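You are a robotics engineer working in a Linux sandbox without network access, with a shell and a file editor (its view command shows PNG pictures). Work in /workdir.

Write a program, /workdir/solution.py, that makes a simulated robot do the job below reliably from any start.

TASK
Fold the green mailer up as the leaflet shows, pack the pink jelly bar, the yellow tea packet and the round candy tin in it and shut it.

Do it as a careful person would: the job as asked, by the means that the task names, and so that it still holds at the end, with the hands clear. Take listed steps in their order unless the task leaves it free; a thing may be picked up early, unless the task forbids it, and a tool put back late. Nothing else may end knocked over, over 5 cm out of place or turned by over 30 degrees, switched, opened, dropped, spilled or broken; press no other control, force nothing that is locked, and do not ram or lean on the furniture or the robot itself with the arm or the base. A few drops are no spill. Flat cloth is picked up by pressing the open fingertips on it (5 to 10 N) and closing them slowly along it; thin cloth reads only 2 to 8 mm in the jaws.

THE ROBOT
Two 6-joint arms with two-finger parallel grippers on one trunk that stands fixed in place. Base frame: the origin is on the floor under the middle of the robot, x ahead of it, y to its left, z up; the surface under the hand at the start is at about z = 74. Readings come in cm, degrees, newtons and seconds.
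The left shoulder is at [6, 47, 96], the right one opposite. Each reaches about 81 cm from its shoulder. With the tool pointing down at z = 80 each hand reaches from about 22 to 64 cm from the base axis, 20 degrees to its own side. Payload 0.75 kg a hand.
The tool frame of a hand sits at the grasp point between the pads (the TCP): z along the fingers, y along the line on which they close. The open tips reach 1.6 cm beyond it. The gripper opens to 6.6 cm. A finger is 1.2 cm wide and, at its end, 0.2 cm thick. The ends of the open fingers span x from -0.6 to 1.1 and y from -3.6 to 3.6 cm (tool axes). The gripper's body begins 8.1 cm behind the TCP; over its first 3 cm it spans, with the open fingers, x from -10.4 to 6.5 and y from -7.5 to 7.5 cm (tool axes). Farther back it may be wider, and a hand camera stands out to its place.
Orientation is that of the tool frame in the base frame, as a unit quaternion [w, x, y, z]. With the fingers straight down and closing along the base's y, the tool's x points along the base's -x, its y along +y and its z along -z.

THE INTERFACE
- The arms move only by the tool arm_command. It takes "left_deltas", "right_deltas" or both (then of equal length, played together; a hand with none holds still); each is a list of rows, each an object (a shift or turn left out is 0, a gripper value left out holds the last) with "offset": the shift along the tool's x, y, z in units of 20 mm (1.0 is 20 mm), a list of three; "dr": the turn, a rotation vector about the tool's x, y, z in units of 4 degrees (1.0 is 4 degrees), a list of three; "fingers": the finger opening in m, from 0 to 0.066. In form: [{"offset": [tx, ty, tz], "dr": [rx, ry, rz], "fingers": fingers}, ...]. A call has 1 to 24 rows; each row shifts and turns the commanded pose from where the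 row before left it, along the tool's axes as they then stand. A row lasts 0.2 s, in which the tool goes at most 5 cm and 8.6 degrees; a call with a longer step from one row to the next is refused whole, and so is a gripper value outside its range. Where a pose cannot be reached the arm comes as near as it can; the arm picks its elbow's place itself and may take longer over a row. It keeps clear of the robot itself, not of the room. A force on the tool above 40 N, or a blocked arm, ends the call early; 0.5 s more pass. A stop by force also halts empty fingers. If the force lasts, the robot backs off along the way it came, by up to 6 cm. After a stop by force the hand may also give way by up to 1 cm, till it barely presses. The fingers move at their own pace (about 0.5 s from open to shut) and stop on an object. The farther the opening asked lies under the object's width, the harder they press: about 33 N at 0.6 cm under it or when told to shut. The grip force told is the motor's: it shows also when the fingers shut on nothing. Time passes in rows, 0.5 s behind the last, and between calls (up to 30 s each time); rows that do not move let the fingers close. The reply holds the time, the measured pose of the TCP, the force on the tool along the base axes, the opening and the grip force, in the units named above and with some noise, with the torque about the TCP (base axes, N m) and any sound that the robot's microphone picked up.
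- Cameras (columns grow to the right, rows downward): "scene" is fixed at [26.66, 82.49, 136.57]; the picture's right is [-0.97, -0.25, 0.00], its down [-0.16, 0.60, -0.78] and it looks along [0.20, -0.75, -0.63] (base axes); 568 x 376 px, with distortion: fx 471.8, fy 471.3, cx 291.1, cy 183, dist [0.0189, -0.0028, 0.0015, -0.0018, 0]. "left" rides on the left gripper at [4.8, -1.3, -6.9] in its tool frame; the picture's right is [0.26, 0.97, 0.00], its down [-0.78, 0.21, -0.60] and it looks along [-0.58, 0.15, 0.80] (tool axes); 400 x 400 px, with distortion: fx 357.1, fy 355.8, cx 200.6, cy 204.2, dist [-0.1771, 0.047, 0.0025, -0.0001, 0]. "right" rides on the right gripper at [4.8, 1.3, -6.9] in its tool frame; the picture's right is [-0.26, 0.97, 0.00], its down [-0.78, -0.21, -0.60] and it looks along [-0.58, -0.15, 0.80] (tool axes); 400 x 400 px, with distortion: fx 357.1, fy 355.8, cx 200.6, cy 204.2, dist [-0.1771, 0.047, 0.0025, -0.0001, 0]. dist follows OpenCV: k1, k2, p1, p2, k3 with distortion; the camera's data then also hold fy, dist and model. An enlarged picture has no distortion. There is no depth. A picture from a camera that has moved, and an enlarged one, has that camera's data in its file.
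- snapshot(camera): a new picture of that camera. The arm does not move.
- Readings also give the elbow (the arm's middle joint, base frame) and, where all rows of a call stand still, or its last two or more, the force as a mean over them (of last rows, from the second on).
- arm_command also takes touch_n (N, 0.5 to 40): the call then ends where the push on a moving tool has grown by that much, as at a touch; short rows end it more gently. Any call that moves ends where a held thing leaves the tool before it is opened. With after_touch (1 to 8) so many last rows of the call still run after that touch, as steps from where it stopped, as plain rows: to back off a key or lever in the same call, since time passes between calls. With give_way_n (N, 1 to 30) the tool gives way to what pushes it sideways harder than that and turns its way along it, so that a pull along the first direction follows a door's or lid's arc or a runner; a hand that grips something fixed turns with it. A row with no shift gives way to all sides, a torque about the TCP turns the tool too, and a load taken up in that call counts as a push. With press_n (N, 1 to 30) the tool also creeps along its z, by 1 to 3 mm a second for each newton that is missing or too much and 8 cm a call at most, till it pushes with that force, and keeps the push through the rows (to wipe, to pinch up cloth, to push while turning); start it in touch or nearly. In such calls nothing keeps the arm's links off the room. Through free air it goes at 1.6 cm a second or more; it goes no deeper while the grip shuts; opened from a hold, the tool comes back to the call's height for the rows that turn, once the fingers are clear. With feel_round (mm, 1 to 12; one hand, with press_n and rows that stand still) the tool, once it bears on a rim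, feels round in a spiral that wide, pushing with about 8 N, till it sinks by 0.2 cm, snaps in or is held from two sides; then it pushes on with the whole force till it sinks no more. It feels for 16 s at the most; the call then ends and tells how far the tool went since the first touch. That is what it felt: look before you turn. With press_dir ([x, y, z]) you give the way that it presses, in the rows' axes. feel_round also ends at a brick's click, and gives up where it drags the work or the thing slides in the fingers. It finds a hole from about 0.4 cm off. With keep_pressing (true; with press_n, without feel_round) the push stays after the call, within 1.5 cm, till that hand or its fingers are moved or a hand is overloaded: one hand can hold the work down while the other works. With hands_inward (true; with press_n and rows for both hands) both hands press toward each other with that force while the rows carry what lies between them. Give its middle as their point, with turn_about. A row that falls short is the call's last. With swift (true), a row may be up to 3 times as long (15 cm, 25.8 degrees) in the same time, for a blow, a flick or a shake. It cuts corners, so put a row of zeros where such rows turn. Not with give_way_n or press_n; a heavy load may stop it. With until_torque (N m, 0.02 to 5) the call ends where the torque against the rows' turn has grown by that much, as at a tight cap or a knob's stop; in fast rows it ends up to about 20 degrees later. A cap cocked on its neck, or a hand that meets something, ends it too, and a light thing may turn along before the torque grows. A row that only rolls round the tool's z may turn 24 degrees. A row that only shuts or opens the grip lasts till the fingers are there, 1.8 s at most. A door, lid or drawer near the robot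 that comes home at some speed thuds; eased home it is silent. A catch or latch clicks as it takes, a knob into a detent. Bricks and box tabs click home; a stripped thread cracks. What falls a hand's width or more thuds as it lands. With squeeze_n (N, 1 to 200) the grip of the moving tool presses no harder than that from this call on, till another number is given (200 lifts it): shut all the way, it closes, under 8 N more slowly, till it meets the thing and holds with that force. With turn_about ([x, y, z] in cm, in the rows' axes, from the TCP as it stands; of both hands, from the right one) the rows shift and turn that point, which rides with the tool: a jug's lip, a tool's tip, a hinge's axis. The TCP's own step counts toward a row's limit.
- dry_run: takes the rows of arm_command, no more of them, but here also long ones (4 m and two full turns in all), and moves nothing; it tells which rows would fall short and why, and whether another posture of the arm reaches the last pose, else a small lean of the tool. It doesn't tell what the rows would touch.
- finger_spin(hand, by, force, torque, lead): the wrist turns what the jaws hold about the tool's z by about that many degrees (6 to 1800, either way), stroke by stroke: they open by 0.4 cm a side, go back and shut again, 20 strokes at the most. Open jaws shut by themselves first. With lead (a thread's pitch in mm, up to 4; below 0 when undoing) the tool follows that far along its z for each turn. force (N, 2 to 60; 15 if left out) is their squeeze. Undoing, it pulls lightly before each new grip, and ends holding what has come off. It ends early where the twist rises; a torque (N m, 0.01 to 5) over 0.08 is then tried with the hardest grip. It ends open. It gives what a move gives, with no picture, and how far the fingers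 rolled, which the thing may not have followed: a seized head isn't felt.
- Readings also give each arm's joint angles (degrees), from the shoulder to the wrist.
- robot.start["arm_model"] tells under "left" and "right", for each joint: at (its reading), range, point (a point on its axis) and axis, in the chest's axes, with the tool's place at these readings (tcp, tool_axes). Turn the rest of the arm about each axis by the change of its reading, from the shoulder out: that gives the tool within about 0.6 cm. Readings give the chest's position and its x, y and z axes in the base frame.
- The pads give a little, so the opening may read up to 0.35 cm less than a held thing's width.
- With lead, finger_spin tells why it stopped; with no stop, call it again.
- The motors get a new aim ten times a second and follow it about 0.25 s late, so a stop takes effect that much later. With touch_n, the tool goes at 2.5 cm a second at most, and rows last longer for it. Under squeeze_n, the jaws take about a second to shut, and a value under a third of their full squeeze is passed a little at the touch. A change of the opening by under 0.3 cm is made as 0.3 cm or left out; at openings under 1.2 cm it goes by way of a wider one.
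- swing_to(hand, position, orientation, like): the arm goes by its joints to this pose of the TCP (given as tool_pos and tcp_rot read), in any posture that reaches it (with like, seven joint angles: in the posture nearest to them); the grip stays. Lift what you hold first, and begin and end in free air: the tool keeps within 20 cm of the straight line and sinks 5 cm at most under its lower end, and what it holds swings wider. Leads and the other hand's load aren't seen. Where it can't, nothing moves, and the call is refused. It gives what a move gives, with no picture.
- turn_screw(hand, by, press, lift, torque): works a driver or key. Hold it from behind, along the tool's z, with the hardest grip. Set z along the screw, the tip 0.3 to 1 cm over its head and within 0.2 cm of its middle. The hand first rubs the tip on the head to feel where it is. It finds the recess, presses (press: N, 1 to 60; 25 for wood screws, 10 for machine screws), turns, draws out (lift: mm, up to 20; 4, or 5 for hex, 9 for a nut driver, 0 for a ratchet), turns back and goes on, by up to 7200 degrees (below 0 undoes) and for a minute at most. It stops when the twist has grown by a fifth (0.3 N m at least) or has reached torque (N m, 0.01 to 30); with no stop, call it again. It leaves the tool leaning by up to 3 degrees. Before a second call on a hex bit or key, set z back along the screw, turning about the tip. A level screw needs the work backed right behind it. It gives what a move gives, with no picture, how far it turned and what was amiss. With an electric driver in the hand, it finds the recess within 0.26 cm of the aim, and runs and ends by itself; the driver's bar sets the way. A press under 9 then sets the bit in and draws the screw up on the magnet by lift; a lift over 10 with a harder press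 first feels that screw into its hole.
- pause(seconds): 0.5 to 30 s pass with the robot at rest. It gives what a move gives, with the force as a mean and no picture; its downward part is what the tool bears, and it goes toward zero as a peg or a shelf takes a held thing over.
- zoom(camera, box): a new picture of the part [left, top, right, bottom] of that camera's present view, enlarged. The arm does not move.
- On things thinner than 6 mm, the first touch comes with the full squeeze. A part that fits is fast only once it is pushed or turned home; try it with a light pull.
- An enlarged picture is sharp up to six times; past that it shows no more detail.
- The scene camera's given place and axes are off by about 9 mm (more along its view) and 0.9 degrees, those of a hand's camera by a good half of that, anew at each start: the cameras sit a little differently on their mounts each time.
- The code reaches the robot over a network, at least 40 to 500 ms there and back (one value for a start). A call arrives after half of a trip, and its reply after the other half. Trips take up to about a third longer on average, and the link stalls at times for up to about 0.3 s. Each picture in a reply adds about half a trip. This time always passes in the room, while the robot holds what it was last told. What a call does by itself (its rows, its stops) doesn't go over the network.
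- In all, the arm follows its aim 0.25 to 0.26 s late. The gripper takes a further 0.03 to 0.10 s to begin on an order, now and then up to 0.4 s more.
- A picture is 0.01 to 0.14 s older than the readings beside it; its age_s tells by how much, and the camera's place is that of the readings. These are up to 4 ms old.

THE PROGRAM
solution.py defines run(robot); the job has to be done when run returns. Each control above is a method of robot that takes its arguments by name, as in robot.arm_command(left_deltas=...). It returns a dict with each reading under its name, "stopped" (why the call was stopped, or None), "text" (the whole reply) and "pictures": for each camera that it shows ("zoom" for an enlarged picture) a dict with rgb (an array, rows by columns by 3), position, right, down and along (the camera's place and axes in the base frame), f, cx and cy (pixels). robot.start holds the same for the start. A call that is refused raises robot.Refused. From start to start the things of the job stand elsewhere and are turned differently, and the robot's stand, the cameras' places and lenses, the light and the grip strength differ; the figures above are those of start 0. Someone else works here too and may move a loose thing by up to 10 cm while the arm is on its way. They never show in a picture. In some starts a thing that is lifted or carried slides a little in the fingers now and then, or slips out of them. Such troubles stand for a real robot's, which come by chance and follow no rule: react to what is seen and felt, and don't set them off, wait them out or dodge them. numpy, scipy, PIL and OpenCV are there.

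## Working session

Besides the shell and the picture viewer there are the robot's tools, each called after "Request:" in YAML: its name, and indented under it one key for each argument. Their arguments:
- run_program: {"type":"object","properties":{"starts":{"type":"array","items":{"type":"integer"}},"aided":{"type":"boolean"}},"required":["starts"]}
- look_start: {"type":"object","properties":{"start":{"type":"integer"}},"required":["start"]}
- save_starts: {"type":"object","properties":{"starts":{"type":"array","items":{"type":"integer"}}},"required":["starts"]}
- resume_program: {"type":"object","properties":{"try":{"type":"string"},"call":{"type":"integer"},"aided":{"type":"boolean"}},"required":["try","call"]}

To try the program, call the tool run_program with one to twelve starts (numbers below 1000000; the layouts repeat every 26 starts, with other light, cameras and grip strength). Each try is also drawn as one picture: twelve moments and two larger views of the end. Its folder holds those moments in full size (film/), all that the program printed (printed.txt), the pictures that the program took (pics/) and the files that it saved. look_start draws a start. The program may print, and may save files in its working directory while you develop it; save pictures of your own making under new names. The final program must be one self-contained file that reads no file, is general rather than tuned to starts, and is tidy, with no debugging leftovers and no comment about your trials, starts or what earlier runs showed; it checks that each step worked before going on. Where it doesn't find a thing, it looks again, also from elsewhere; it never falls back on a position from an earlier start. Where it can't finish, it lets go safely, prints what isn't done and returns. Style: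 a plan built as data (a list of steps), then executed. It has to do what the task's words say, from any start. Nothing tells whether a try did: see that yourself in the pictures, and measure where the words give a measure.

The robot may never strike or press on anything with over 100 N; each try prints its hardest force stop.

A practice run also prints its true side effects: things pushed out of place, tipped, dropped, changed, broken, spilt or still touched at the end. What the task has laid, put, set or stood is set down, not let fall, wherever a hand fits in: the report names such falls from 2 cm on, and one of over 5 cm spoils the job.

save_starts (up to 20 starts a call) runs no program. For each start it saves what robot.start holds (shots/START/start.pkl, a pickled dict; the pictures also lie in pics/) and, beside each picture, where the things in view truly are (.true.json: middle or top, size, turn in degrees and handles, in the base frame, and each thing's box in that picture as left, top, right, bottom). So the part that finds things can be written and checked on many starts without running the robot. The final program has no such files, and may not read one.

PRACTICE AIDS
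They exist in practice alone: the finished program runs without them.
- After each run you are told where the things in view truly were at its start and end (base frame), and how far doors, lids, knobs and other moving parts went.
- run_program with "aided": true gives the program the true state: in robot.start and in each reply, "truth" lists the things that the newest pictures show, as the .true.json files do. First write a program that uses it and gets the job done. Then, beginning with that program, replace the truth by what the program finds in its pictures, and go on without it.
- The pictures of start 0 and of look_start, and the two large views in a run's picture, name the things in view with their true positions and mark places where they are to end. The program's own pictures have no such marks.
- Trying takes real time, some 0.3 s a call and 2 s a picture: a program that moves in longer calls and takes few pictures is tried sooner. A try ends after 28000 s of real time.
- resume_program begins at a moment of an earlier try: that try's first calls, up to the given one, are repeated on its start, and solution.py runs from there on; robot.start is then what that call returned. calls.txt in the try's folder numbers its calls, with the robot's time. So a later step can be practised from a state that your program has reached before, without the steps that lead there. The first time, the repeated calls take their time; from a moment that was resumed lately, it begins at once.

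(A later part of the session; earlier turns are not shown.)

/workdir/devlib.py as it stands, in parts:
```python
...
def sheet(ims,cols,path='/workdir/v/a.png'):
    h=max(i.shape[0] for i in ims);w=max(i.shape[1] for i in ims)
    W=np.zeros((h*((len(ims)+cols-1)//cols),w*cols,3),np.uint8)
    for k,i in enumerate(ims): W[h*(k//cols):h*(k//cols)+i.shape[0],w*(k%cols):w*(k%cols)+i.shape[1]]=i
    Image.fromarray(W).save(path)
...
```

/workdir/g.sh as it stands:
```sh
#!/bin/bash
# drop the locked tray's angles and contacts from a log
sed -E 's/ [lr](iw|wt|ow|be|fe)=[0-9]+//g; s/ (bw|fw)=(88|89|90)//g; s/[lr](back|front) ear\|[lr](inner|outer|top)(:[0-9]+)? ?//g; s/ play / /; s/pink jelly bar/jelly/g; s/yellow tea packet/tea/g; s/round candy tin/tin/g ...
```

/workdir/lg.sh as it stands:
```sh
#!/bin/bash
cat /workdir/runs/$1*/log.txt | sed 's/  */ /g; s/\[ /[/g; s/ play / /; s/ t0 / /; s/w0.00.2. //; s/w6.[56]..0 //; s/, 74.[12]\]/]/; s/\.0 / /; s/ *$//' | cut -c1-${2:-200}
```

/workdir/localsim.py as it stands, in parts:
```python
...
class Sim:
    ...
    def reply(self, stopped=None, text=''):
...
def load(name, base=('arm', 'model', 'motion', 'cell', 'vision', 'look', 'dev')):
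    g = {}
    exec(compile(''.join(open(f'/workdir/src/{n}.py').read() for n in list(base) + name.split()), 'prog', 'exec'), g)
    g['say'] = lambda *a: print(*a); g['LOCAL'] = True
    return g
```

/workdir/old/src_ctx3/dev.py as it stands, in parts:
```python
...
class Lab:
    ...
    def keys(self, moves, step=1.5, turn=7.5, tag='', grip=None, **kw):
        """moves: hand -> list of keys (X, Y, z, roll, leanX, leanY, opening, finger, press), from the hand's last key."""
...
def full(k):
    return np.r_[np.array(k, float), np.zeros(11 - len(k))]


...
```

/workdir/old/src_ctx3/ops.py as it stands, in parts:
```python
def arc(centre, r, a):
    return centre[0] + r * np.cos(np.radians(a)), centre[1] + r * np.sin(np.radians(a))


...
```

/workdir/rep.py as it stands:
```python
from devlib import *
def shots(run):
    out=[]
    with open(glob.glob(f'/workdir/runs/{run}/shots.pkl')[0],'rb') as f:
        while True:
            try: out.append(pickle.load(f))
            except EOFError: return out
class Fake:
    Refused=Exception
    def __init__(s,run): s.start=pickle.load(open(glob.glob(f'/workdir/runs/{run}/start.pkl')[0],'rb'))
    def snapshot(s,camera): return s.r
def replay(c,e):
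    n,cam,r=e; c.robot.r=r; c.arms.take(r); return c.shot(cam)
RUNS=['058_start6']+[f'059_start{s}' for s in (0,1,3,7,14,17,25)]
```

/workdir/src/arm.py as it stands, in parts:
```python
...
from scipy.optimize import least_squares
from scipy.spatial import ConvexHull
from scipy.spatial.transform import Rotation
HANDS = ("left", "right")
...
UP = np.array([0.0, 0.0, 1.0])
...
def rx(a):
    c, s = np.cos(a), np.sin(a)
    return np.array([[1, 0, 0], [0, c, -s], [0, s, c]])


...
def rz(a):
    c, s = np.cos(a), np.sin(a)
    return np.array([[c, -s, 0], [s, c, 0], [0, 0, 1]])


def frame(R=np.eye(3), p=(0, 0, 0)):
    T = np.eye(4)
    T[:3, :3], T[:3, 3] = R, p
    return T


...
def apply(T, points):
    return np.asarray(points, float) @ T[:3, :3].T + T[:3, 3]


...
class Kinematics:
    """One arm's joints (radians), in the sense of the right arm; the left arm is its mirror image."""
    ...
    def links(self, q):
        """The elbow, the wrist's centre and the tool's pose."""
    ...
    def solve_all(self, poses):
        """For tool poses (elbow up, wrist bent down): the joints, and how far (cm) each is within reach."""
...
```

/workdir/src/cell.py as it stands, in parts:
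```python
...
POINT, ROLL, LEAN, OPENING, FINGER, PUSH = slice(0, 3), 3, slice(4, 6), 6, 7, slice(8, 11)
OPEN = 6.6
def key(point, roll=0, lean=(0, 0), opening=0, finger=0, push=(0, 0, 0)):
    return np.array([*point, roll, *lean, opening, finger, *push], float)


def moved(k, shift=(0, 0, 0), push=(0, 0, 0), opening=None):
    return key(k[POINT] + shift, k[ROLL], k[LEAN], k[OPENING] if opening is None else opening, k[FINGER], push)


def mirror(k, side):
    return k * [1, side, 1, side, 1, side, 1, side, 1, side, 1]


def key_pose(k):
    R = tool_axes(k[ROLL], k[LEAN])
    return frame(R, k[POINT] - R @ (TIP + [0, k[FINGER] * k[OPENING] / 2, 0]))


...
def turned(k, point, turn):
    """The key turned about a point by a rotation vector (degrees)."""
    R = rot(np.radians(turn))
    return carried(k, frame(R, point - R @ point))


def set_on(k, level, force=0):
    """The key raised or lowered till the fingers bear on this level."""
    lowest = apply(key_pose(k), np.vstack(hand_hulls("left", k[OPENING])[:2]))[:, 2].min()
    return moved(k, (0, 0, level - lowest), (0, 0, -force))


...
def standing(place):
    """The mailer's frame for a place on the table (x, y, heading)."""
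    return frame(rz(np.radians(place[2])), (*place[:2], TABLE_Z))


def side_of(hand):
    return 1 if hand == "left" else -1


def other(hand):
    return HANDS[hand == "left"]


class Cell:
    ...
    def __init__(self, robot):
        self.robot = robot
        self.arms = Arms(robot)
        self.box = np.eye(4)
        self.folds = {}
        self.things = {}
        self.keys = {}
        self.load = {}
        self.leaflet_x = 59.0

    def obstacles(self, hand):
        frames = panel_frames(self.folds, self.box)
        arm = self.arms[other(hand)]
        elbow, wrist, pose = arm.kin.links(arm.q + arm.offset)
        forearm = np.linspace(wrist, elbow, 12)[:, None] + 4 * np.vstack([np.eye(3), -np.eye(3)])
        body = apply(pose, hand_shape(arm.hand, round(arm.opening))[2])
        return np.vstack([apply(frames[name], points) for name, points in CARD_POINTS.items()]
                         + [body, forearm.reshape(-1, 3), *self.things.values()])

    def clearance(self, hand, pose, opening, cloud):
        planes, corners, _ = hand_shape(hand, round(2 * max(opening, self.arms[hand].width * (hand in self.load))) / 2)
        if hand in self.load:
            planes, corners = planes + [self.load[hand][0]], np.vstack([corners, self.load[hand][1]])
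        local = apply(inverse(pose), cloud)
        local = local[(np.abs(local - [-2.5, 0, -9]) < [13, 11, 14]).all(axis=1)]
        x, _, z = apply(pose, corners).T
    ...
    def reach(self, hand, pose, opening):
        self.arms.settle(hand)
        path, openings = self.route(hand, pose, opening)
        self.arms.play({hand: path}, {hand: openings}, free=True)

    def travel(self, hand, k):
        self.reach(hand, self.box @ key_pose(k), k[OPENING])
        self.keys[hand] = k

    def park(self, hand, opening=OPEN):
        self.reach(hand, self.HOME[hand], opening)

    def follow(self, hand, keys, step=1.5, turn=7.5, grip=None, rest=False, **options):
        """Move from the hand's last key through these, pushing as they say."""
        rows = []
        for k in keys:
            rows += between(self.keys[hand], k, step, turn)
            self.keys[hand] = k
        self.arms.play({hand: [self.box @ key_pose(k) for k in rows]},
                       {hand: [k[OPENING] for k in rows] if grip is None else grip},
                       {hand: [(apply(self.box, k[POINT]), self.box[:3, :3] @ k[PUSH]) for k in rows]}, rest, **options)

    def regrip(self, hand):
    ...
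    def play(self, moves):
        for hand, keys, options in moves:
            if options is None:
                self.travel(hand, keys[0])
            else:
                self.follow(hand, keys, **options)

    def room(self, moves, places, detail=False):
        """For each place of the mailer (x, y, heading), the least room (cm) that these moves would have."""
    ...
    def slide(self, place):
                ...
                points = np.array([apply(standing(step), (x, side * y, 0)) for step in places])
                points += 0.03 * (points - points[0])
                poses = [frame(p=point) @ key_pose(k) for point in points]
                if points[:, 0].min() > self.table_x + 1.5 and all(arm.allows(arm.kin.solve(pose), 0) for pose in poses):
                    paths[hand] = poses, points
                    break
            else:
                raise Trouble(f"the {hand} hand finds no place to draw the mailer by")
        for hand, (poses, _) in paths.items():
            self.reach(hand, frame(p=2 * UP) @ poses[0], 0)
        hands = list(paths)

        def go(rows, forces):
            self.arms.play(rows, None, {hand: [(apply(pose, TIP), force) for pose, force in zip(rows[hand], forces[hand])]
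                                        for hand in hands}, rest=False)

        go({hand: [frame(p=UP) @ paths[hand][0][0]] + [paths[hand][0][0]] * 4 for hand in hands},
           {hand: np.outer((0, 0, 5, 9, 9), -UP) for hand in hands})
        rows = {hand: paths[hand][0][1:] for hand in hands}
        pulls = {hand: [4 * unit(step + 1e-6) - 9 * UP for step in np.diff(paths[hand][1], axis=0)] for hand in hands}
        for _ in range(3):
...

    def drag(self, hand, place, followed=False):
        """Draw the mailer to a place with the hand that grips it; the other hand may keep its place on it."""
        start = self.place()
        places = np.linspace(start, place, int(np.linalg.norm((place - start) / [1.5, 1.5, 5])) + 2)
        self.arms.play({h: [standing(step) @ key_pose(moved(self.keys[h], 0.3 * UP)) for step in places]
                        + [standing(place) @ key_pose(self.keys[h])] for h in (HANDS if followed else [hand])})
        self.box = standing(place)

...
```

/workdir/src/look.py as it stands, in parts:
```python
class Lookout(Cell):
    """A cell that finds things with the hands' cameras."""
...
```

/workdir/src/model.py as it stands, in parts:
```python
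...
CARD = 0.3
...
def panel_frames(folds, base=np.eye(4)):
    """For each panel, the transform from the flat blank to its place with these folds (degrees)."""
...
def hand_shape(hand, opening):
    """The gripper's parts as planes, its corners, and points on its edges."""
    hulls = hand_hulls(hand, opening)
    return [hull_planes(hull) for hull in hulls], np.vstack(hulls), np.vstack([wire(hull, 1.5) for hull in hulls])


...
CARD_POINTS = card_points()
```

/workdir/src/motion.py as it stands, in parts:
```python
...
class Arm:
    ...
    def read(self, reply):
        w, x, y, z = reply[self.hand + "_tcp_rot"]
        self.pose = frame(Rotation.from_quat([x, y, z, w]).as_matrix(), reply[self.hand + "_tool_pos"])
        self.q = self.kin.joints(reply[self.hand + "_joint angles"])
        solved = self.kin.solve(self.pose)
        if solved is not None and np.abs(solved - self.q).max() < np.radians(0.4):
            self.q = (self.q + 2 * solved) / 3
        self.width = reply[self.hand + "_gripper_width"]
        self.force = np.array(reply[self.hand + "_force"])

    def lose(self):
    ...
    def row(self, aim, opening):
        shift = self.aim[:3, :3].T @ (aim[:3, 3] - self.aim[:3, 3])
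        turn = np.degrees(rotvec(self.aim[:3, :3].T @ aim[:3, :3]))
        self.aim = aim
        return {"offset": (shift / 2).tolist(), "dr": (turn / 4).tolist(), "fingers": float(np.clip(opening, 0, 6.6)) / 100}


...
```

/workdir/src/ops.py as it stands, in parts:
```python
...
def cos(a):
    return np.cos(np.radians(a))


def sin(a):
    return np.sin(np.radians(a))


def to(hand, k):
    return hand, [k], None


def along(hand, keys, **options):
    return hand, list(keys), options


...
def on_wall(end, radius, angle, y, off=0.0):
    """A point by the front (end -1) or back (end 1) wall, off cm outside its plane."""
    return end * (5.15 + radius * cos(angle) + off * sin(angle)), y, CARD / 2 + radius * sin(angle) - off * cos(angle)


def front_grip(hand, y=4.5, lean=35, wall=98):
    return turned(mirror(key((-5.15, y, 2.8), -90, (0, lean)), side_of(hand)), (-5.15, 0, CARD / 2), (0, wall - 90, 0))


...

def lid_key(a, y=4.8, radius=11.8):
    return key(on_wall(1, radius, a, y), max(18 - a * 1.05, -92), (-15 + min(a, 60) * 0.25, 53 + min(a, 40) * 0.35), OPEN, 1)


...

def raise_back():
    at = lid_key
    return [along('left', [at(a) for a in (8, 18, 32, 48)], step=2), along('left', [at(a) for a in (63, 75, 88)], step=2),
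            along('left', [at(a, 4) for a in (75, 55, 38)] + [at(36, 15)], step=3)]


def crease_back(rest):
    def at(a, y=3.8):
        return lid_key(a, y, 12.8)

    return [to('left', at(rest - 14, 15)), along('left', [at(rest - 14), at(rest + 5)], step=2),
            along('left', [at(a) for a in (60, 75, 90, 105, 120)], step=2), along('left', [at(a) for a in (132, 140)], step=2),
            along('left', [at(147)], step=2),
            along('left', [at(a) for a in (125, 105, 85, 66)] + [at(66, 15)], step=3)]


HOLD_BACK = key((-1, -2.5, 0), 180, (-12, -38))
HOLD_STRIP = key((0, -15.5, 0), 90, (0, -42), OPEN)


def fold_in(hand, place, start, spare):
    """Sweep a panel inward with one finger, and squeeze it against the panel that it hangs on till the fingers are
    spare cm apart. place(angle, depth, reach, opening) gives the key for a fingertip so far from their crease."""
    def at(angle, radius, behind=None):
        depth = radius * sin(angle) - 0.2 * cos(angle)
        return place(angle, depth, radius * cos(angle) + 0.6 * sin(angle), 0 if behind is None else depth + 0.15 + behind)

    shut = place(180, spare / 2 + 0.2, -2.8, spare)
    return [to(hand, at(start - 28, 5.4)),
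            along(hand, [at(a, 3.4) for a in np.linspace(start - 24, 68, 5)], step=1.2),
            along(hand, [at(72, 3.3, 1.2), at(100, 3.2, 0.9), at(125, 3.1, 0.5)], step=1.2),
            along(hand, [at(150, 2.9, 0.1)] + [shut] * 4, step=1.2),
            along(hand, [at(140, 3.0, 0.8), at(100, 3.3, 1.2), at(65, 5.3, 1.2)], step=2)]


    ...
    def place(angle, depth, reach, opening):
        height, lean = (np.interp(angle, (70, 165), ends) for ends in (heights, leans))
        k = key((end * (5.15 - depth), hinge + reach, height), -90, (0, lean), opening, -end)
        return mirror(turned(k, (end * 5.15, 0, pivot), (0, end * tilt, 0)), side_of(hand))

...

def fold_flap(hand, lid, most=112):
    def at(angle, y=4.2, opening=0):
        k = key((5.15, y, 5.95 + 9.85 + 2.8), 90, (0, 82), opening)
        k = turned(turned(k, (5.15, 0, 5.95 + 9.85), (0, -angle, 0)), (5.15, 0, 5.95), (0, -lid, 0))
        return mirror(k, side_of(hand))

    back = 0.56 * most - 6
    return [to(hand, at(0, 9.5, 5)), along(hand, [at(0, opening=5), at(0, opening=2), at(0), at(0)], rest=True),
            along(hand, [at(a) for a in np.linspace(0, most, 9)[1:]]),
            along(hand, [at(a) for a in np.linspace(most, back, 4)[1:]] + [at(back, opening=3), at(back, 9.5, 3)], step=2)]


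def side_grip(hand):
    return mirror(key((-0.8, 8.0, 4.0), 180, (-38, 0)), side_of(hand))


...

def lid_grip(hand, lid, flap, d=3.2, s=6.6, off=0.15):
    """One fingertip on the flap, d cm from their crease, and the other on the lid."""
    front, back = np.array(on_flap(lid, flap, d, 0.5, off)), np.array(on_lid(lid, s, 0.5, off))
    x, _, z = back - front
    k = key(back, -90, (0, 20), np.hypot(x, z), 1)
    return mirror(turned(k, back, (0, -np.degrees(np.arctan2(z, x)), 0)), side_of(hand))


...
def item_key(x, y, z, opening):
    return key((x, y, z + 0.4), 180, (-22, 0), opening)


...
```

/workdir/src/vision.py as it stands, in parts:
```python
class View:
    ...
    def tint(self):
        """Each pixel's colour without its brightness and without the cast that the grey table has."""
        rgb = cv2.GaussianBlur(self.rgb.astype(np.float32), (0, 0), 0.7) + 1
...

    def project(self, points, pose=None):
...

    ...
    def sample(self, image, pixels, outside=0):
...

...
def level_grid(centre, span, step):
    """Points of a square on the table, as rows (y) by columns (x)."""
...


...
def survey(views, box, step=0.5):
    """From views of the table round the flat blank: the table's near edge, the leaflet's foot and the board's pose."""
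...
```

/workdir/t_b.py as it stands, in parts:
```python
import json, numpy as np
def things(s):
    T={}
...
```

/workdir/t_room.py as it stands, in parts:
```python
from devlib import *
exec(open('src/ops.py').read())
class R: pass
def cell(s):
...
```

```bash
cd /workdir; cp -r src old/src_ctx11
python - <<'E'
p='src/motion.py'; s=open(p).read()
s=s.replace('''        self.force = np.array(reply[self.hand + "_force"])
''','''        self.grip = reply[self.hand + "_gripper_force"]
        self.force = np.array(reply[self.hand + "_force"])
''')
open(p,'w').write(s)

p='src/cell.py'; s=open(p).read()
s=s.replace('''        self.load = {}
        self.leaflet_x = 59.0

    def obstacles(self, hand):
        frames = panel_frames(self.folds, self.box)
        arm = self.arms[other(hand)]
        elbow, wrist, pose = arm.kin.links(arm.q + arm.offset)
        forearm = np.linspace(wrist, elbow, 12)[:, None] + 4 * np.vstack([np.eye(3), -np.eye(3)])
        body = apply(pose, hand_shape(arm.hand, round(arm.opening))[2])
        return np.vstack([apply(frames[name], points) for name, points in CARD_POINTS.items()]
                         + [body, forearm.reshape(-1, 3), *self.things.values()])
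''','''        self.load = {}
        self.idle = set(HANDS)
        self.holder = None
        self.table_x = self.leaflet_x = self.board = None

    def arm_points(self, hand):
        arm = self.arms[hand]
        elbow, wrist, pose = arm.kin.links(arm.q + arm.offset)
        forearm = np.linspace(wrist, elbow, 12)[:, None] + 4 * np.vstack([np.eye(3), -np.eye(3)])
        return np.vstack([apply(pose, hand_shape(hand, round(arm.opening))[2]), forearm.reshape(-1, 3)])

    def card_points(self):
        frames = panel_frames(self.folds, self.box)
        return np.vstack([apply(frames[name], points) for name, points in CARD_POINTS.items()])

    def obstacles(self, hand):
        return np.vstack([self.card_points(), self.arm_points(other(hand)), *self.things.values()])
''')
s=s.replace('''    def travel(self, hand, k):
        self.reach(hand, self.box @ key_pose(k), k[OPENING])
        self.keys[hand] = k

    def park(self, hand, opening=OPEN):
        self.reach(hand, self.HOME[hand], opening)
''','''    def travel(self, hand, k):
        self.idle.discard(hand)
        self.reach(hand, self.box @ key_pose(k), k[OPENING])
        self.keys[hand] = k

    def park(self, hand):
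        self.reach(hand, self.HOME[hand], OPEN)
        self.idle.add(hand)

    def make_way(self, hand, poses):
        """Park the other hand if it is idle and near any of these poses."""
        if other(hand) in self.idle:
            points = self.arm_points(other(hand))
            own = np.vstack([apply(pose, hand_shape(hand, OPEN)[2][::4]) for pose in poses])
            if KDTree(points).query(own, distance_upper_bound=5)[0].min() < 5:
                self.park(other(hand))
''')
s=s.replace('''        for hand, keys, options in moves:
            if options is None:
                self.travel''','''        for hand, keys, options in moves:
            self.make_way(hand, [self.box @ key_pose(k) for k in keys])
            if options is None:
                self.travel''')
s=s.replace('''        for hand, (poses, _) in paths.items():
            self.reach(hand, frame(p=2 * UP) @ poses[0], 0)
''','''        for hand, (poses, _) in paths.items():
            self.make_way(hand, poses[:1])
            self.idle.discard(hand)
            self.reach(hand, frame(p=2 * UP) @ poses[0], 0)
''')
a=s.index('    def drag(self')
s=s[:a]+'''    def drag(self, place, followed=False):
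        """Draw the mailer to a place with the hand that grips it; the other hand may keep its place on it."""
        start = self.place()
        places = np.linspace(start, place, int(np.linalg.norm((place - start) / [1.5, 1.5, 5])) + 2)
        paths = {hand: [standing(step) @ key_pose(moved(self.keys[hand], 0.3 * UP)) for step in places]
                 + [standing(place) @ key_pose(self.keys[hand])] for hand in (HANDS if followed else [self.holder])}
        self.make_way(self.holder, paths[self.holder])
        self.arms.play(paths)
        self.box = standing(place)

    def spot(self, moves, headings=range(-50, 61, 10), enough=1.5):
        """The mailer's present place if these moves have enough room there, else a better one near it."""
        here = self.place()
        if min(headings) - 4 < here[2] < max(headings) + 4 and self.room(moves, here[None])[0] >= enough:
            return here
        places = np.array(list(product(np.arange(26, 53, 2.0), np.arange(-6, 31, 3.0), headings)))
        places = places[self.room(moves[:1], places) > -2]
        for _ in range(2):
            if min(headings) - 4 < here[2] < max(headings) + 4:
                places = np.vstack([here, places])
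            effort = np.linalg.norm((places - here) / [1, 1, 4], axis=1)
            worth = np.minimum(self.room(moves, places), 3) - 0.03 * effort - 0.3 * (effort > 0)
            best = places[np.argsort(-worth)[:4]]
            places = (best[:, None] + list(product((-1, 0, 1), (-1.5, 0, 1.5), (-4, 0, 4)))).reshape(-1, 3)
        return best[0]
'''
open(p,'w').write(s)

p='src/arm.py'; s=open(p).read()
s=s.replace("from scipy.spatial import ConvexHull","from scipy.spatial import ConvexHull, KDTree")
open(p,'w').write(s)

p='src/ops.py'; s=open(p).read()
a=s.index('def front_grip'); b=s.index('def lid_key')
s=s[:a]+'''def flick_front(push, down):
    """Set a fingertip on the table before the front wall, push against its edge and take it up along its arc."""
    def at(angle, out=0.0, push=0, down=0):
        radial = np.array([-cos(angle), 0, sin(angle)])
        k = set_on(key((-5.15 + 0.3 * min(angle / 30, 1), -6.3, 0), 90, (-3, -28), OPEN, 1), 0)
        return moved(k, (5.9 + out) * radial, -radial * push - UP * down)

    return [to("right", moved(at(0, 0.8), 1.3 * UP)),
            along("right", [at(0, 0.8, 0, down), at(0, 0, 2, down), at(0, 0, push, down), at(0, 0, push, down)], step=0.5),
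            *[along("right", [at(a, 0, push) for a in arc]) for arc in (range(0, 16, 5), range(20, 36, 5), range(40, 66, 5))],
            along("right", [at(65, 1.2), at(40, 2)])]


def crease_front():
    def at(radius, angle, back=-6, opening=3.5):
        return key(on_wall(-1, radius, angle, -5), 90, (back, -36), opening, 1)

    return [to("right", at(7, 12, -3, OPEN)),
            along("right", [at(5.4, 14, -3, OPEN), at(4.6, 32, -8, OPEN), at(4.2, 55, -10, OPEN), at(4.2, 90, -8, 5)], step=1.2),
            along("right", [at(4.4, a) for a in (104, 119, 134, 149, 153)], step=1.2),
            along("right", [at(4.7, 130), at(5.2, 95), at(8, 80)], step=2)]


def about_front(k, angle):
    """The key turned inward about the front wall's crease."""
    return turned(k, (-5.15, 0, CARD / 2), (0, angle, 0))


def front_grip(hand, y, wall):
    return about_front(mirror(key((-5.15, y, 2.8), -90, (0, 35)), side_of(hand)), wall - 90)


def side_grip(hand):
    return mirror(key((-0.8, 8.0, 4.0), 180, (-38, 0)), side_of(hand))


def drawn_back(k, distance, opening):
    return moved(k, -distance * key_pose(k)[:3, 2], opening=opening)


def pinch(hand, k):
    return [to(hand, drawn_back(k, 5.5, 3.8)), along(hand, [moved(k, opening=3.8), moved(k, opening=2), k, k], rest=True)]


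def let_go(hand, k):
    return [along(hand, [k, moved(k, opening=3.4), drawn_back(k, 5.5, 3.4)])]


'''+s[b:]
a=s.index('def raise_back'); b=s.index('def fold_in')
s=s[:a]+'''def raise_back():
    at = lid_key
    return [along("left", [at(a) for a in (8, 18, 32, 48)], step=2), along("left", [at(a) for a in (63, 75, 85, 93)], step=2),
            along("left", [at(a, 4) for a in (75, 55, 40)] + [at(38, 15)], step=3)]


def lay_back(rest):
    def at(a, y=3.8):
        return lid_key(a, y, 12.8)

    return [to("left", at(rest - 14, 15)), along("left", [at(rest - 14), at(rest + 5)], step=2),
            along("left", [at(a) for a in np.linspace(rest + 5, 105, 5)[1:]] + [lid_key(120)], step=2),
            along("left", [lid_key(132), lid_key(141)], step=2)]


def back_key(angle, force=0):
    slant = (180 - angle) / 2
    return key(on_wall(1, 4.8, angle, -4.5, 0.15), 0, (5, -32), push=(-force * sin(slant), 0, -force * cos(slant)))


def ease_back():
    return [along("left", [lid_key(a) for a in (125, 105, 88, 74)] + [lid_key(74, 15)], step=3)]


HOLD_FLAT = key((3, -4.5, 0), 0, (12, 32))
HOLD_FRONT = key((3.7, 3, 0), 0, (15, 32))
HOLD_BACK = key((-1, -2.5, 0), 180, (-12, -38))
HOLD_STRIP = key((0, -15.5, 0), 90, (0, -42), OPEN)


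'''+s[b:]
a=s.index('def side_grip', s.index('def fold_flap')); b=s.index('def lid_grip')
s=s[:a]+s[b:]
s=s.replace("'left'",'"left"').replace("'right'",'"right"')
open(p,'w').write(s)
E
sed -n 1,30p src/ops.py >/dev/null; ./lg.sh 048 170 | ./g.sh | head -50
```

```text
134 326.6 to l [-5.68 1.7 7.33] w4.47/0 [-10 4 1] [42.4, 8.7] -102 llw=10 rfe=-20
135 330 l [-5.1 1.62 2.73] w0.19/33 [-8 3 3] [42.7, 8.6] -102.0 llw=10 rfe=-20
spot [44. 9. -20.] {}
136 332.1 dragged l [-5.4 1.67 2.73] w0.19/34 [-12 0 3] [44.1, 9.1] -110 llw=10 rfe=-20
138 338.5 to r [2.4 -4.64 13.97] [-1 -8 2] [44.2, 9.1] -110 llw=10 rfe=-20
139 340.4 r [10.53 -4.45 11.63] [-11 -15 4] [44.2, 9.0] -109 bw=82 llw=10 l=-35 rfe=-20
140 341.9 r [4.18 -4.56 13.29] [4 17 -8] [44.2, 9.0] -109 llw=10 l=-15 rfe=-20
141 347.4 park r [-2.09 -42.13 24.31] [5 9 2] [44.2, 9.0] -110 llw=10 l=-14 rfe=-20
spot [46. 12. -10.] {}
142 350.3 dragged l [-5.39 1.51 2.73] w0.19/33 [6 -3 2] [46.1, 11.9] -100 llw=10 l=-14 rfe=-20
143 355.2 to r [7.96 -12.65 1.84] [-11 -11 2] [46.1, 11.9] -100 llw=10 l=-14 rfe=-20
144 357.5 r [2.38 -10.09 1.44] [-8 -14 7] [46.1, 11.9] -100 llw=10 l=-14 rfe=-20
145 359.6 r [2.59 -6.86 2. ] w3.28/0 [-11 -14 7] [46.2, 12.1] -99 t1 llw=10 l=-14 rfe=-20
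146 361.3 r [4.8 -5.57 2.39] w0.84/1 [-8 -11 7] [46.5, 12.4, 74.3] -98 t1 llw=10 l=-14 rfe=-20
147 363.2 r [0.63 -10.51 1.85] w5.59/0 [12 14 -10] [46.4, 12.3] -98 t1 llw=10 l=-14 rfe=-20
148 366.3 to r [-9.38 -11.15 1.63] [-2 -6 3] [46.4, 12.3] -99 t1 llw=10 l=-14 rfe=-20
149 368.7 r [-2.45 -9.76 1.59] [-10 -13 7] [46.4, 12.3] -99 t1 llw=10 l=-14
150 370.8 r [-2.24 -6.99 2.35] w3.34/0 [-5 -10 8] [46.4, 12.3] -99 t1 llw=10 l=-14
151 373 r [-4.14 -5.5 2.59] w0.92/0 [-6 -11 8] [46.6, 12.5] -98.0 t1 llw=10 l=-14
152 374.9 r [-0.96 -10.65 1.78] w5.63/0 [7 12 -12] [46.6, 12.4] -99 t1 llw=10 l=-14
153 380.6 park r [-10.28 -47.52 24.25] [5 6 0] [46.5, 12.4] -99 t1 llw=10 l=-14
spot [45. 13.5 -20. ] {}
155 383.3 dragged l [-5.27 1.73 2.73] w0.19/33 [-12 1 2] [45.3, 13.6] -110 t1 llw=10 l=-14
156 386.4 l [-5.3 -5.76 10.07] w0.19/33 [-15 14 3] [43.7, 9.2, 81.2] -109 t57 llw=10 l=-14
157 389.5 l [-5.1 1.61 3.06] w0.19/33 [1 -1 8] [45.6, 13.4, 74.7] -109 t3 llw=10 l=-14
spot [39. 18. 0.] {}
159 393 dragged l [-5.32 1.74 2.87] w0.19/33 [6 -1 0] [39.2, 17.9, 74.5] -90.0 t2 llw=10 l=-14
161 400.2 to r [-0.5 -22.26 2.12] [-5 -6 4] [39.2, 17.9, 74.5] -90 t2
162 403 r [-0.5 -9.27 9.26] [-11 -19 1] [39.1, 17.9, 74.5] -90.0 t2
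spot [36. 7.5 0. ] {}
163 406.5 dragged l [-5.38 1.91 2.92] w0.19/33 [-4 6 1] [36.1, 7.6, 74.5] -90 t2
164 410 r [-0.38 -4.31 6.15] w4.51/1 [-7 -15 7] [36.1, 7.4, 74.4] -90.0 t1
165 412.5 r [-0.28 -6.15 3.69] w1.93/10 [-6 -9 -1] [36.5, 7.9, 74.3] -89 t1
166 413.9 r [-0.65 -6.6 3.78] w1.70/27 [9 17 -7] [36.4, 7.7] -91 t1
167 415 r [-0.65 -6.61 3.79] w1.70/27 [8 16 -6] [36.4, 7.7, 74.3] -91.0 t1
168 416.9 r [-0.68 -6.46 3.71] w1.68/27 [-10 -14 30] [36.5, 7.8] -91 t1
169 418.2 r [-0.56 -6.57 4.06] w1.66/19 [-2 -3 -8] [36.5, 7.7, 74.3] -91 t1
170 419.3 r [-0.57 -6.59 4.1 ] w1.60/33 [-13 -19 4] [36.5, 7.7, 74.3] -91 t1
171 421.2 r [-0.62 -6.41 3.71] w1.57/33 [-4 -3 33] [36.6, 7.9] -91
172 422.5 r [-0.66 -6.6 4.03] w1.60/13 [-5 -7 -8] [36.5, 7.7, 74.4] -91 t2
173 423.6 r [-0.57 -6.73 4.01] w1.32/33 [-13 -19 6] [36.6, 7.8, 74.3] -91 t1
174 425.5 r [-0.58 -6.69 3.76] w1.28/33 [2 4 38] [36.6, 7.9] -91
175 427.3 r [-0.51 -6.72 3.71] w1.51/6 [7 12 -3] [36.5, 7.8, 74.3] -90 t1 bw=91
176 429.2 r [-0.67 -6.15 8.31] w3.25/0 [1 0 -8] [36.4, 7.8, 74.3] -90 t1
```

```bash
cd /workdir; ./lg.sh 050 170 | ./g.sh | head -20; echo; ./lg.sh 052 150 | ./g.sh | head -32; cat src/x_24.py | head -22
```

```text
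164 410.4 r [-0.21 -3.62 5.75] w5.12/0 [-8 -16 5] [36.2, 7.6, 74.4] -89 llw=10 l=-14
165 413.2 r [-0.42 -5.16 1.6 ] w3.15/1 [-10 -16 -1] [36.4, 7.8, 74.3] -89 t1 llw=10 l=-14
166 415.3 r [-0.8 -7.36 2.34] w0.94/16 [9 19 -12] [36.4, 7.6, 74.6] -91 t2 llw=10 l=-14
167 416.4 r [-0.96 -7.52 2.68] w0.94/17 [12 24 -14] [36.4, 7.4, 74.7] -91 t4 llw=10 l=-14
168 418.4 r [-1.06 -7.44 1.72] w0.94/16 [-1 0 17] [36.3, 7.5, 74.3] -92 t1 llw=10 l=-14
169 420.2 r [-0.32 -7.06 1.83] w1.39/1 [-13 -23 4] [36.5, 7.8, 74.4] -89 t1 llw=10 l=-14 CLICK
170 423 r [-0.87 -7.27 2.4 ] w0.97/17 [9 16 -11] [36.6, 7.7, 74.6] -90.0 t3 llw=10 l=-14
171 424.1 r [-1.03 -7.43 2.65] w0.97/17 [13 25 -12] [36.5, 7.5, 74.8] -91 t4 llw=10 l=-14
172 425.9 r [-1.06 -7.34 1.84] w0.97/17 [-3 -2 18] [36.3, 7.6, 74.3] -91 t1 llw=10 l=-14
173 427.8 r [-0.62 -6.22 8.47] w3.15/0 [0 -1 -8] [36.4, 7.7, 74.4] -90 t2 l=-14
175 435.6 park r [-9.03 -40.64 24.3 ] [7 5 3] [36.4, 7.8, 74.4] -90 t2 llw=10 l=-14
176 438 l [-5.83 2.3 6.86] w4.54/0 [-1 0 -8] [36.4, 7.7] -89.0 llw=10 l=-14
177 443.3 park l [-12.56 44.58 20.21] [7 4 0] [36.4, 7.7] -89 llw=10 l=-14
179 445.4 l [-12.56 44.58 20.21] [7 4 0] [36.4, 7.7] -89 llw=10

181 451.1 to l [-5.63 1.43 7.41] w4.47/0 [-1 2 3] [36.4, 7.8] -89 llw=10 l=-14
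182 454.5 l [-5.07 1.51 2.79] w0.19/33 [-3 3 3] [36.7, 7.8] -89 llw=10 l=-14
spot [36. 0. 0.] {}
183 457.4 dragged l [-5.26 1.69 2.8 ] w0.19/33 [-6 9 4] [36.1, 0.2] -90 llw=10 l=-14
184 459.8 l [-5.88 1.91 6.57] w4.45/0 [-1 -1 -8] [36.2, 0.1] -90 llw=10 l=-13
185 464.9 park l [-12.28 51.69 20.11] [7 1 2] [36.2, 0.1] -90 l=-13
189 473.1 at item r [5.34 -23.15 1.41] w5.61/0 [-4 -5 2] [36.2, 0.1] -90 l=-13
190 474.2 gripped r [4.72 -23.33 1.34] w4.30/0 [-1 -2 4] [36.2, 0.1] -90 l=-13
191 475.9 waited r [4.26 -23.51 1.25] w3.38/4 [2 2 4] [36.2, 0.1] -90 l=-13
192 477.9 lifted r [4.09 -23.44 11.03] w3.38/4 [0 0 -8] [36.2, 0.1] -90 l=-13
193 482.2 carried r [1.18 2.15 9.39] w3.38/4 [-1 -2 0] [36.9, 1.1] -81 llw=10 l=-13
194 484.7 pack r [1.14 2.44 1.04] w3.38/4 [-8 -18 3] [36.8, 1.1] -81 llw=10 l=-13
195 487 pack r [1.22 2.44 0.69] w4.09/0 [-7 -18 4] [36.7, 1.0] -81.0 llw=10 l=-13
196 488.5 pack r [1.05 2.36 9.04] w4.09/0 [1 1 -8] [36.6, 1.0] -81 llw=10 l=-13
[('jelly', array([1.05, 2.19, 1.2 ]), 0.0)]
198 496.3 park r [-8.62 -29.94 24.2 ] [5 5 0] [36.6, 1.0] -81 l=-13
201 503.6 at item r [5.77 -24.76 1.36] [-12 -8 2] [37.2, 0.9] -76 l=-14 rlw=-2
202 504.8 gripped r [5.69 -24.78 1.16] w5.29/0 [-1 0 5] [37.2, 0.9] -76 l=-14 rlw=-2
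203 506.5 waited r [5.71 -24.8 1.12] w4.35/5 [-12 -8 5] [37.2, 0.9] -76 l=-14 rlw=-2
204 508.4 lifted r [5.88 -24.58 11.04] w4.35/4 [0 1 -8] [37.2, 0.9] -76 l=-14 rlw=-2
205 512.7 carried r [1.02 -2.61 9.2 ] w4.35/4 [-8 -10 -1] [37.4, 1.0] -74 l=-14 rlw=-2
206 515.3 pack r [1.63 -1.71 2.25] w4.35/4 [3 6 12] [37.8, 1.8] -72 llw=10 l=-14 rlw=-2
207 517.8 pack r [1.68 -1.58 2.25] w5.10/0 [-3 -3 14] [37.7, 2.5] -72 llw=10 l=-14 rlw=-2
208 519.3 pack r [1.07 -2.29 9.31] w5.10/0 [1 0 -9] [37.7, 2.4] -73 llw=10 l=-14 rlw=-2
[('tea', array([1.25, -1.72, 1.2 ]), 9.0)]
210 527.3 park r [-13.61 -29.28 24.21] [9 5 2] [37.7, 2.4] -73 llw=10 l=-14 rlw=-2
213 534.5 at item r [-15.01 -24.49 1.36] [0 -1 3] [37.7, 2.4] -73 l=-14 rlw=-2
214 535.5 gripped r [-15.07 -24.55 1.26] w5.42/0 [-1 -1 6] [37.7, 2.4] -73 l=-14 rlw=-2
215 537.2 waited r [-15.08 -24.56 1.25] w4.91/3 [-5 -2 5] [37.7, 2.4] -73 l=-14 rlw=-2
216 539.1 lifted r [-15.07 -24.51 11.25] w4.91/4 [0 -1 -8] [37.7, 2.4] -73 l=-14 rlw=-2
217 543.5 carried r [1.08 -0.09 9.39] w4.91/4 [-4 -5 1] [37.7, 2.4] -73 llw=10 l=-14 rlw=-2
218 545.8 pack r [1.15 0.1 2.49] w4.91/4 [7 7 3] [37.7, 2.4] -73 llw=10 l=-14 rlw=-2
def run(robot):
    c = Lab(robot, 6, ('052_start6', 222)); c.look()
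    c.folds.update({'lid': -14, 'flap': 0})
    c.play(pinch('left', front_grip('left', 1.5, 35, 89))); c.look(); c.regrip('left')
    c.bring('left', take_side('left') + fold_flap('right', -14)); c.play(let_go('left', c.keys['left'])); c.look()
    c.play(take_side('left')); c.look(); c.regrip('left')
    M = fold_flap('right', c.folds['lid']); c.bring('left', M); c.play(M); c.look()
    for hand in ('right', 'left'):
        if not LOCAL: c.zoom(); c.robot.pause(seconds=0.5); c.look()
        M = bend_wing(hand, c.folds['lid'], c.folds[hand + ' wing']); c.bring(other(hand), M + fold_wing(hand, c.folds['lid'])); c.play(M); c.look()
        c.play(fold_wing(hand, c.folds['lid'], c.folds[hand + ' wing'])); c.park(hand); c.look(); c.zoom()
        if hand == 'right':
            c.bring('left', take_side('right'))
            c.play(leave_side('left', c.keys['left'])); c.park('left'); c.look()
            c.play(take_side('right')); c.look(); c.regrip('right')
    if min(c.folds['left wing'], c.folds['right wing']) < 70: return
    M = tip_lid('left', c.folds['lid'], c.folds['flap']); c.bring('right', M + shut_lid('left') + press_lid('left', 74)); c.zoom(); c.play(M)
    c.play(leave_side('right', c.keys['right'])); c.park('right'); c.zoom()
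    c.play(shut_lid('left')); c.look(); c.zoom()
    c.play(press_lid('left', c.folds['lid']))
    c.park('left'); c.zoom()
    if not LOCAL: c.zoom(); r = c.robot.pause(seconds=5); c.log('left')
```

```bash
cd /workdir; cat > t_i1.py <<'E'
from devlib import *
from t_b import things
st=pickle.load(open('shots/6/start.pkl','rb')); K={h:Kinematics(h,st) for h in HANDS}
for lay in range(26):
    T=things(lay); out=[]
    for n in ('pink jelly bar','yellow tea packet','round candy tin'):
        if n not in T: out.append(n[:4]+' ?'); continue
        t=T[n]; res=[]
        for tilt in (0,10,20):
            best=[]
            for flip in ((0,180) if n[0]!='r' else range(0,360,30)):
              for s in (1,-1):
                G=frame(rz(np.radians(t['yaw']+flip))@rx(np.radians(s*tilt)),(*t['centre'][:2],74.9))@key_pose(item_key(0,0,0,0))
                q,sp=K['right'].solve_all(G); q=np.degrees(q)
                best.append(min(sp,(69-q[1])/2,(170-abs(q[[3,5]]).max())/5,(120-q[4])/3))
            res.append(round(max(best),1))
            if res[-1]>2: break
        out.append(f"{n[:4]} {t['centre'][0]:.0f},{t['centre'][1]:.0f},{t['yaw']:.0f} {[float(r) for r in res]}")
    print(lay,' | '.join(out))
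E
python t_i1.py
```

```text
0 pink 45,-14,-87 [14.0] | yell 53,-14,-87 [7.2] | roun 37,-15,-87 [16.7]
1 pink 42,-24,-90 [17.8] | yell 49,-24,-90 [15.1] | roun 33,-24,-90 [21.6]
2 pink 40,-14,-79 [16.2] | yell 47,-13,-79 [10.5] | roun 31,-16,-79 [19.7]
3 pink 50,-10,112 [5.1] | yell 43,-12,112 [12.5] | roun 58,-6,112 [2.6]
4 pink 44,-19,-87 [16.2] | yell 51,-19,-87 [10.8] | roun 35,-20,-87 [19.8]
5 pink 34,-19,-167 [14.6] | yell 36,-26,-167 [16.2] | roun 32,-11,-167 [17.0]
6 pink 39,-24,-78 [19.6] | yell 46,-22,-78 [15.3] | roun 31,-26,-78 [22.3]
7 pink 44,-22,93 [17.1] | yell 36,-22,93 [18.3] | roun 52,-21,93 [12.3]
8 pink 44,-28,-73 [17.1] | yell 52,-25,-73 [10.5] | roun 36,-30,-73 [22.0]
9 pink 39,-17,88 [15.1] | yell 32,-17,88 [15.8] | roun 48,-18,88 [14.3]
10 pink 37,-17,-93 [15.2] | yell 45,-18,-93 [14.6] | roun 29,-17,-93 [20.1]
11 pink 42,-28,-12 [15.4] | yell 44,-20,-12 [14.8] | roun 40,-36,-12 [20.3]
12 pink 38,-13,-115 [6.8] | yell 45,-16,-115 [8.7] | roun 30,-9,-115 [17.1]
13 pink 38,-11,-63 [15.3] | yell 44,-8,-63 [7.9] | roun 30,-15,-63 [19.3]
14 pink 44,-27,71 [14.9] | yell 37,-24,71 [15.4] | roun 52,-29,71 [14.3]
15 pink 37,-24,-90 [18.7] | yell 44,-24,-90 [17.4] | roun 28,-24,-90 [23.1]
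16 pink 36,-24,-82 [19.7] | yell 44,-23,-82 [17.5] | roun 28,-26,-82 [23.7]
17 pink 40,-9,-85 [13.3] | yell 48,-8,-85 [8.6] | roun 32,-10,-85 [16.8]
18 pink 40,-19,-83 [17.1] | yell 48,-18,-83 [12.8] | roun 32,-20,-83 [20.6]
19 pink 36,-32,-109 [19.8] | yell 43,-35,-109 [18.1] | roun 28,-29,-109 [24.6]
20 pink 38,-22,-75 [19.5] | yell 46,-20,-75 [14.8] | roun 30,-24,-75 [22.0]
21 pink 42,-23,-107 [14.5] | yell 49,-26,-107 [14.1] | roun 34,-21,-107 [19.5]
22 pink 37,-20,-90 [16.7] | yell 44,-20,-90 [15.8] | roun 28,-20,-90 [21.5]
23 pink 37,-13,-66 [16.6] | yell 44,-9,-66 [9.8] | roun 29,-16,-66 [19.3]
24 pink 47,-10,-90 [10.6] | yell 54,-10,-90 [4.3] | roun 38,-10,-90 [14.2]
25 pink 52,-11,-74 [4.9] | yell 59,-9,-74 [-5.2, -0.3, 4.3] | roun 44,-14,-74 [14.3]
```

```bash
cd /workdir; cat > t_i2.py <<'E'
from rep import *
from t_b import things
cal=pickle.load(open('cal.pkl','rb')); ims=[]
for run in RUNS:
    if '14' in run: continue
    c=Lookout(Fake(run)); S=shots(run); c.errors,c.fingers,c.box=cal[run]
    v=[replay(c,e) for e in S if e[1]!='scene'][-3]; T=things(int(run[9:])); tint=v.tint(); row=[]; txt=''
    for n in ('pink jelly bar','yellow tea packet','round candy tin'):
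        if n not in T: row.append(np.zeros((201,201,3),np.uint8)); continue
        g=level_grid(T[n]['centre'],5,0.05)+[0,0,2.4]; row.append(v.sample(v.rgb,v.project(g)).astype(np.uint8))
        t=v.sample(tint,v.project(g)); txt+=f" {n[:4]} {np.median(t[85:115,85:115].reshape(-1,3),axis=0)}"
    b=standing((*T['pink jelly bar']['centre'][:2],T['pink jelly bar']['yaw'])); P=apply(b,np.dstack([*np.meshgrid(np.linspace(-5,5,30),[3.5,3.8,-3.5,-3.8]),np.full((4,30),.9)])); t=v.sample(tint,v.project(P)).reshape(-1,3)
    print(run,txt,'wood',np.percentile(t,10,axis=0),np.percentile(t,90,axis=0))
    ims.append(np.vstack(row))
sheet(ims,7)
E
python t_i2.py
```

```text
058_start6  pink [1.   0.71 0.77] yell [1.   0.92 0.44] roun [0.97 0.99 1.  ] wood [1.   0.84 0.66] [1.   0.89 0.74]
059_start0  pink [1.   0.67 0.76] yell [1.   0.86 0.36] roun [0.99 1.   0.98] wood [1.   0.85 0.66] [1.   0.88 0.74]
059_start1  pink [1.   0.65 0.72] yell [1.   0.85 0.37] roun [1.   0.98 0.93] wood [1.   0.83 0.62] [1.   0.86 0.7 ]
059_start3  pink [1.   0.64 0.71] yell [1.   0.86 0.38] roun [1.   0.98 0.92] wood [1.   0.77 0.55] [1.   0.85 0.69]
059_start7  pink [1.   0.67 0.74] yell [1.   0.88 0.43] roun [1.   0.98 0.93] wood [1.   0.85 0.68] [1.   0.87 0.72]
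059_start17  pink [1.   0.65 0.72] yell [1.   0.86 0.38] roun [1.   0.97 0.93] wood [1.   0.84 0.65] [1.   0.87 0.71]
059_start25  pink [1.   0.63 0.7 ] yell [1.   0.85 0.36] roun [1.   0.98 0.93] wood [1.   0.82 0.61] [1.   0.86 0.69]
```

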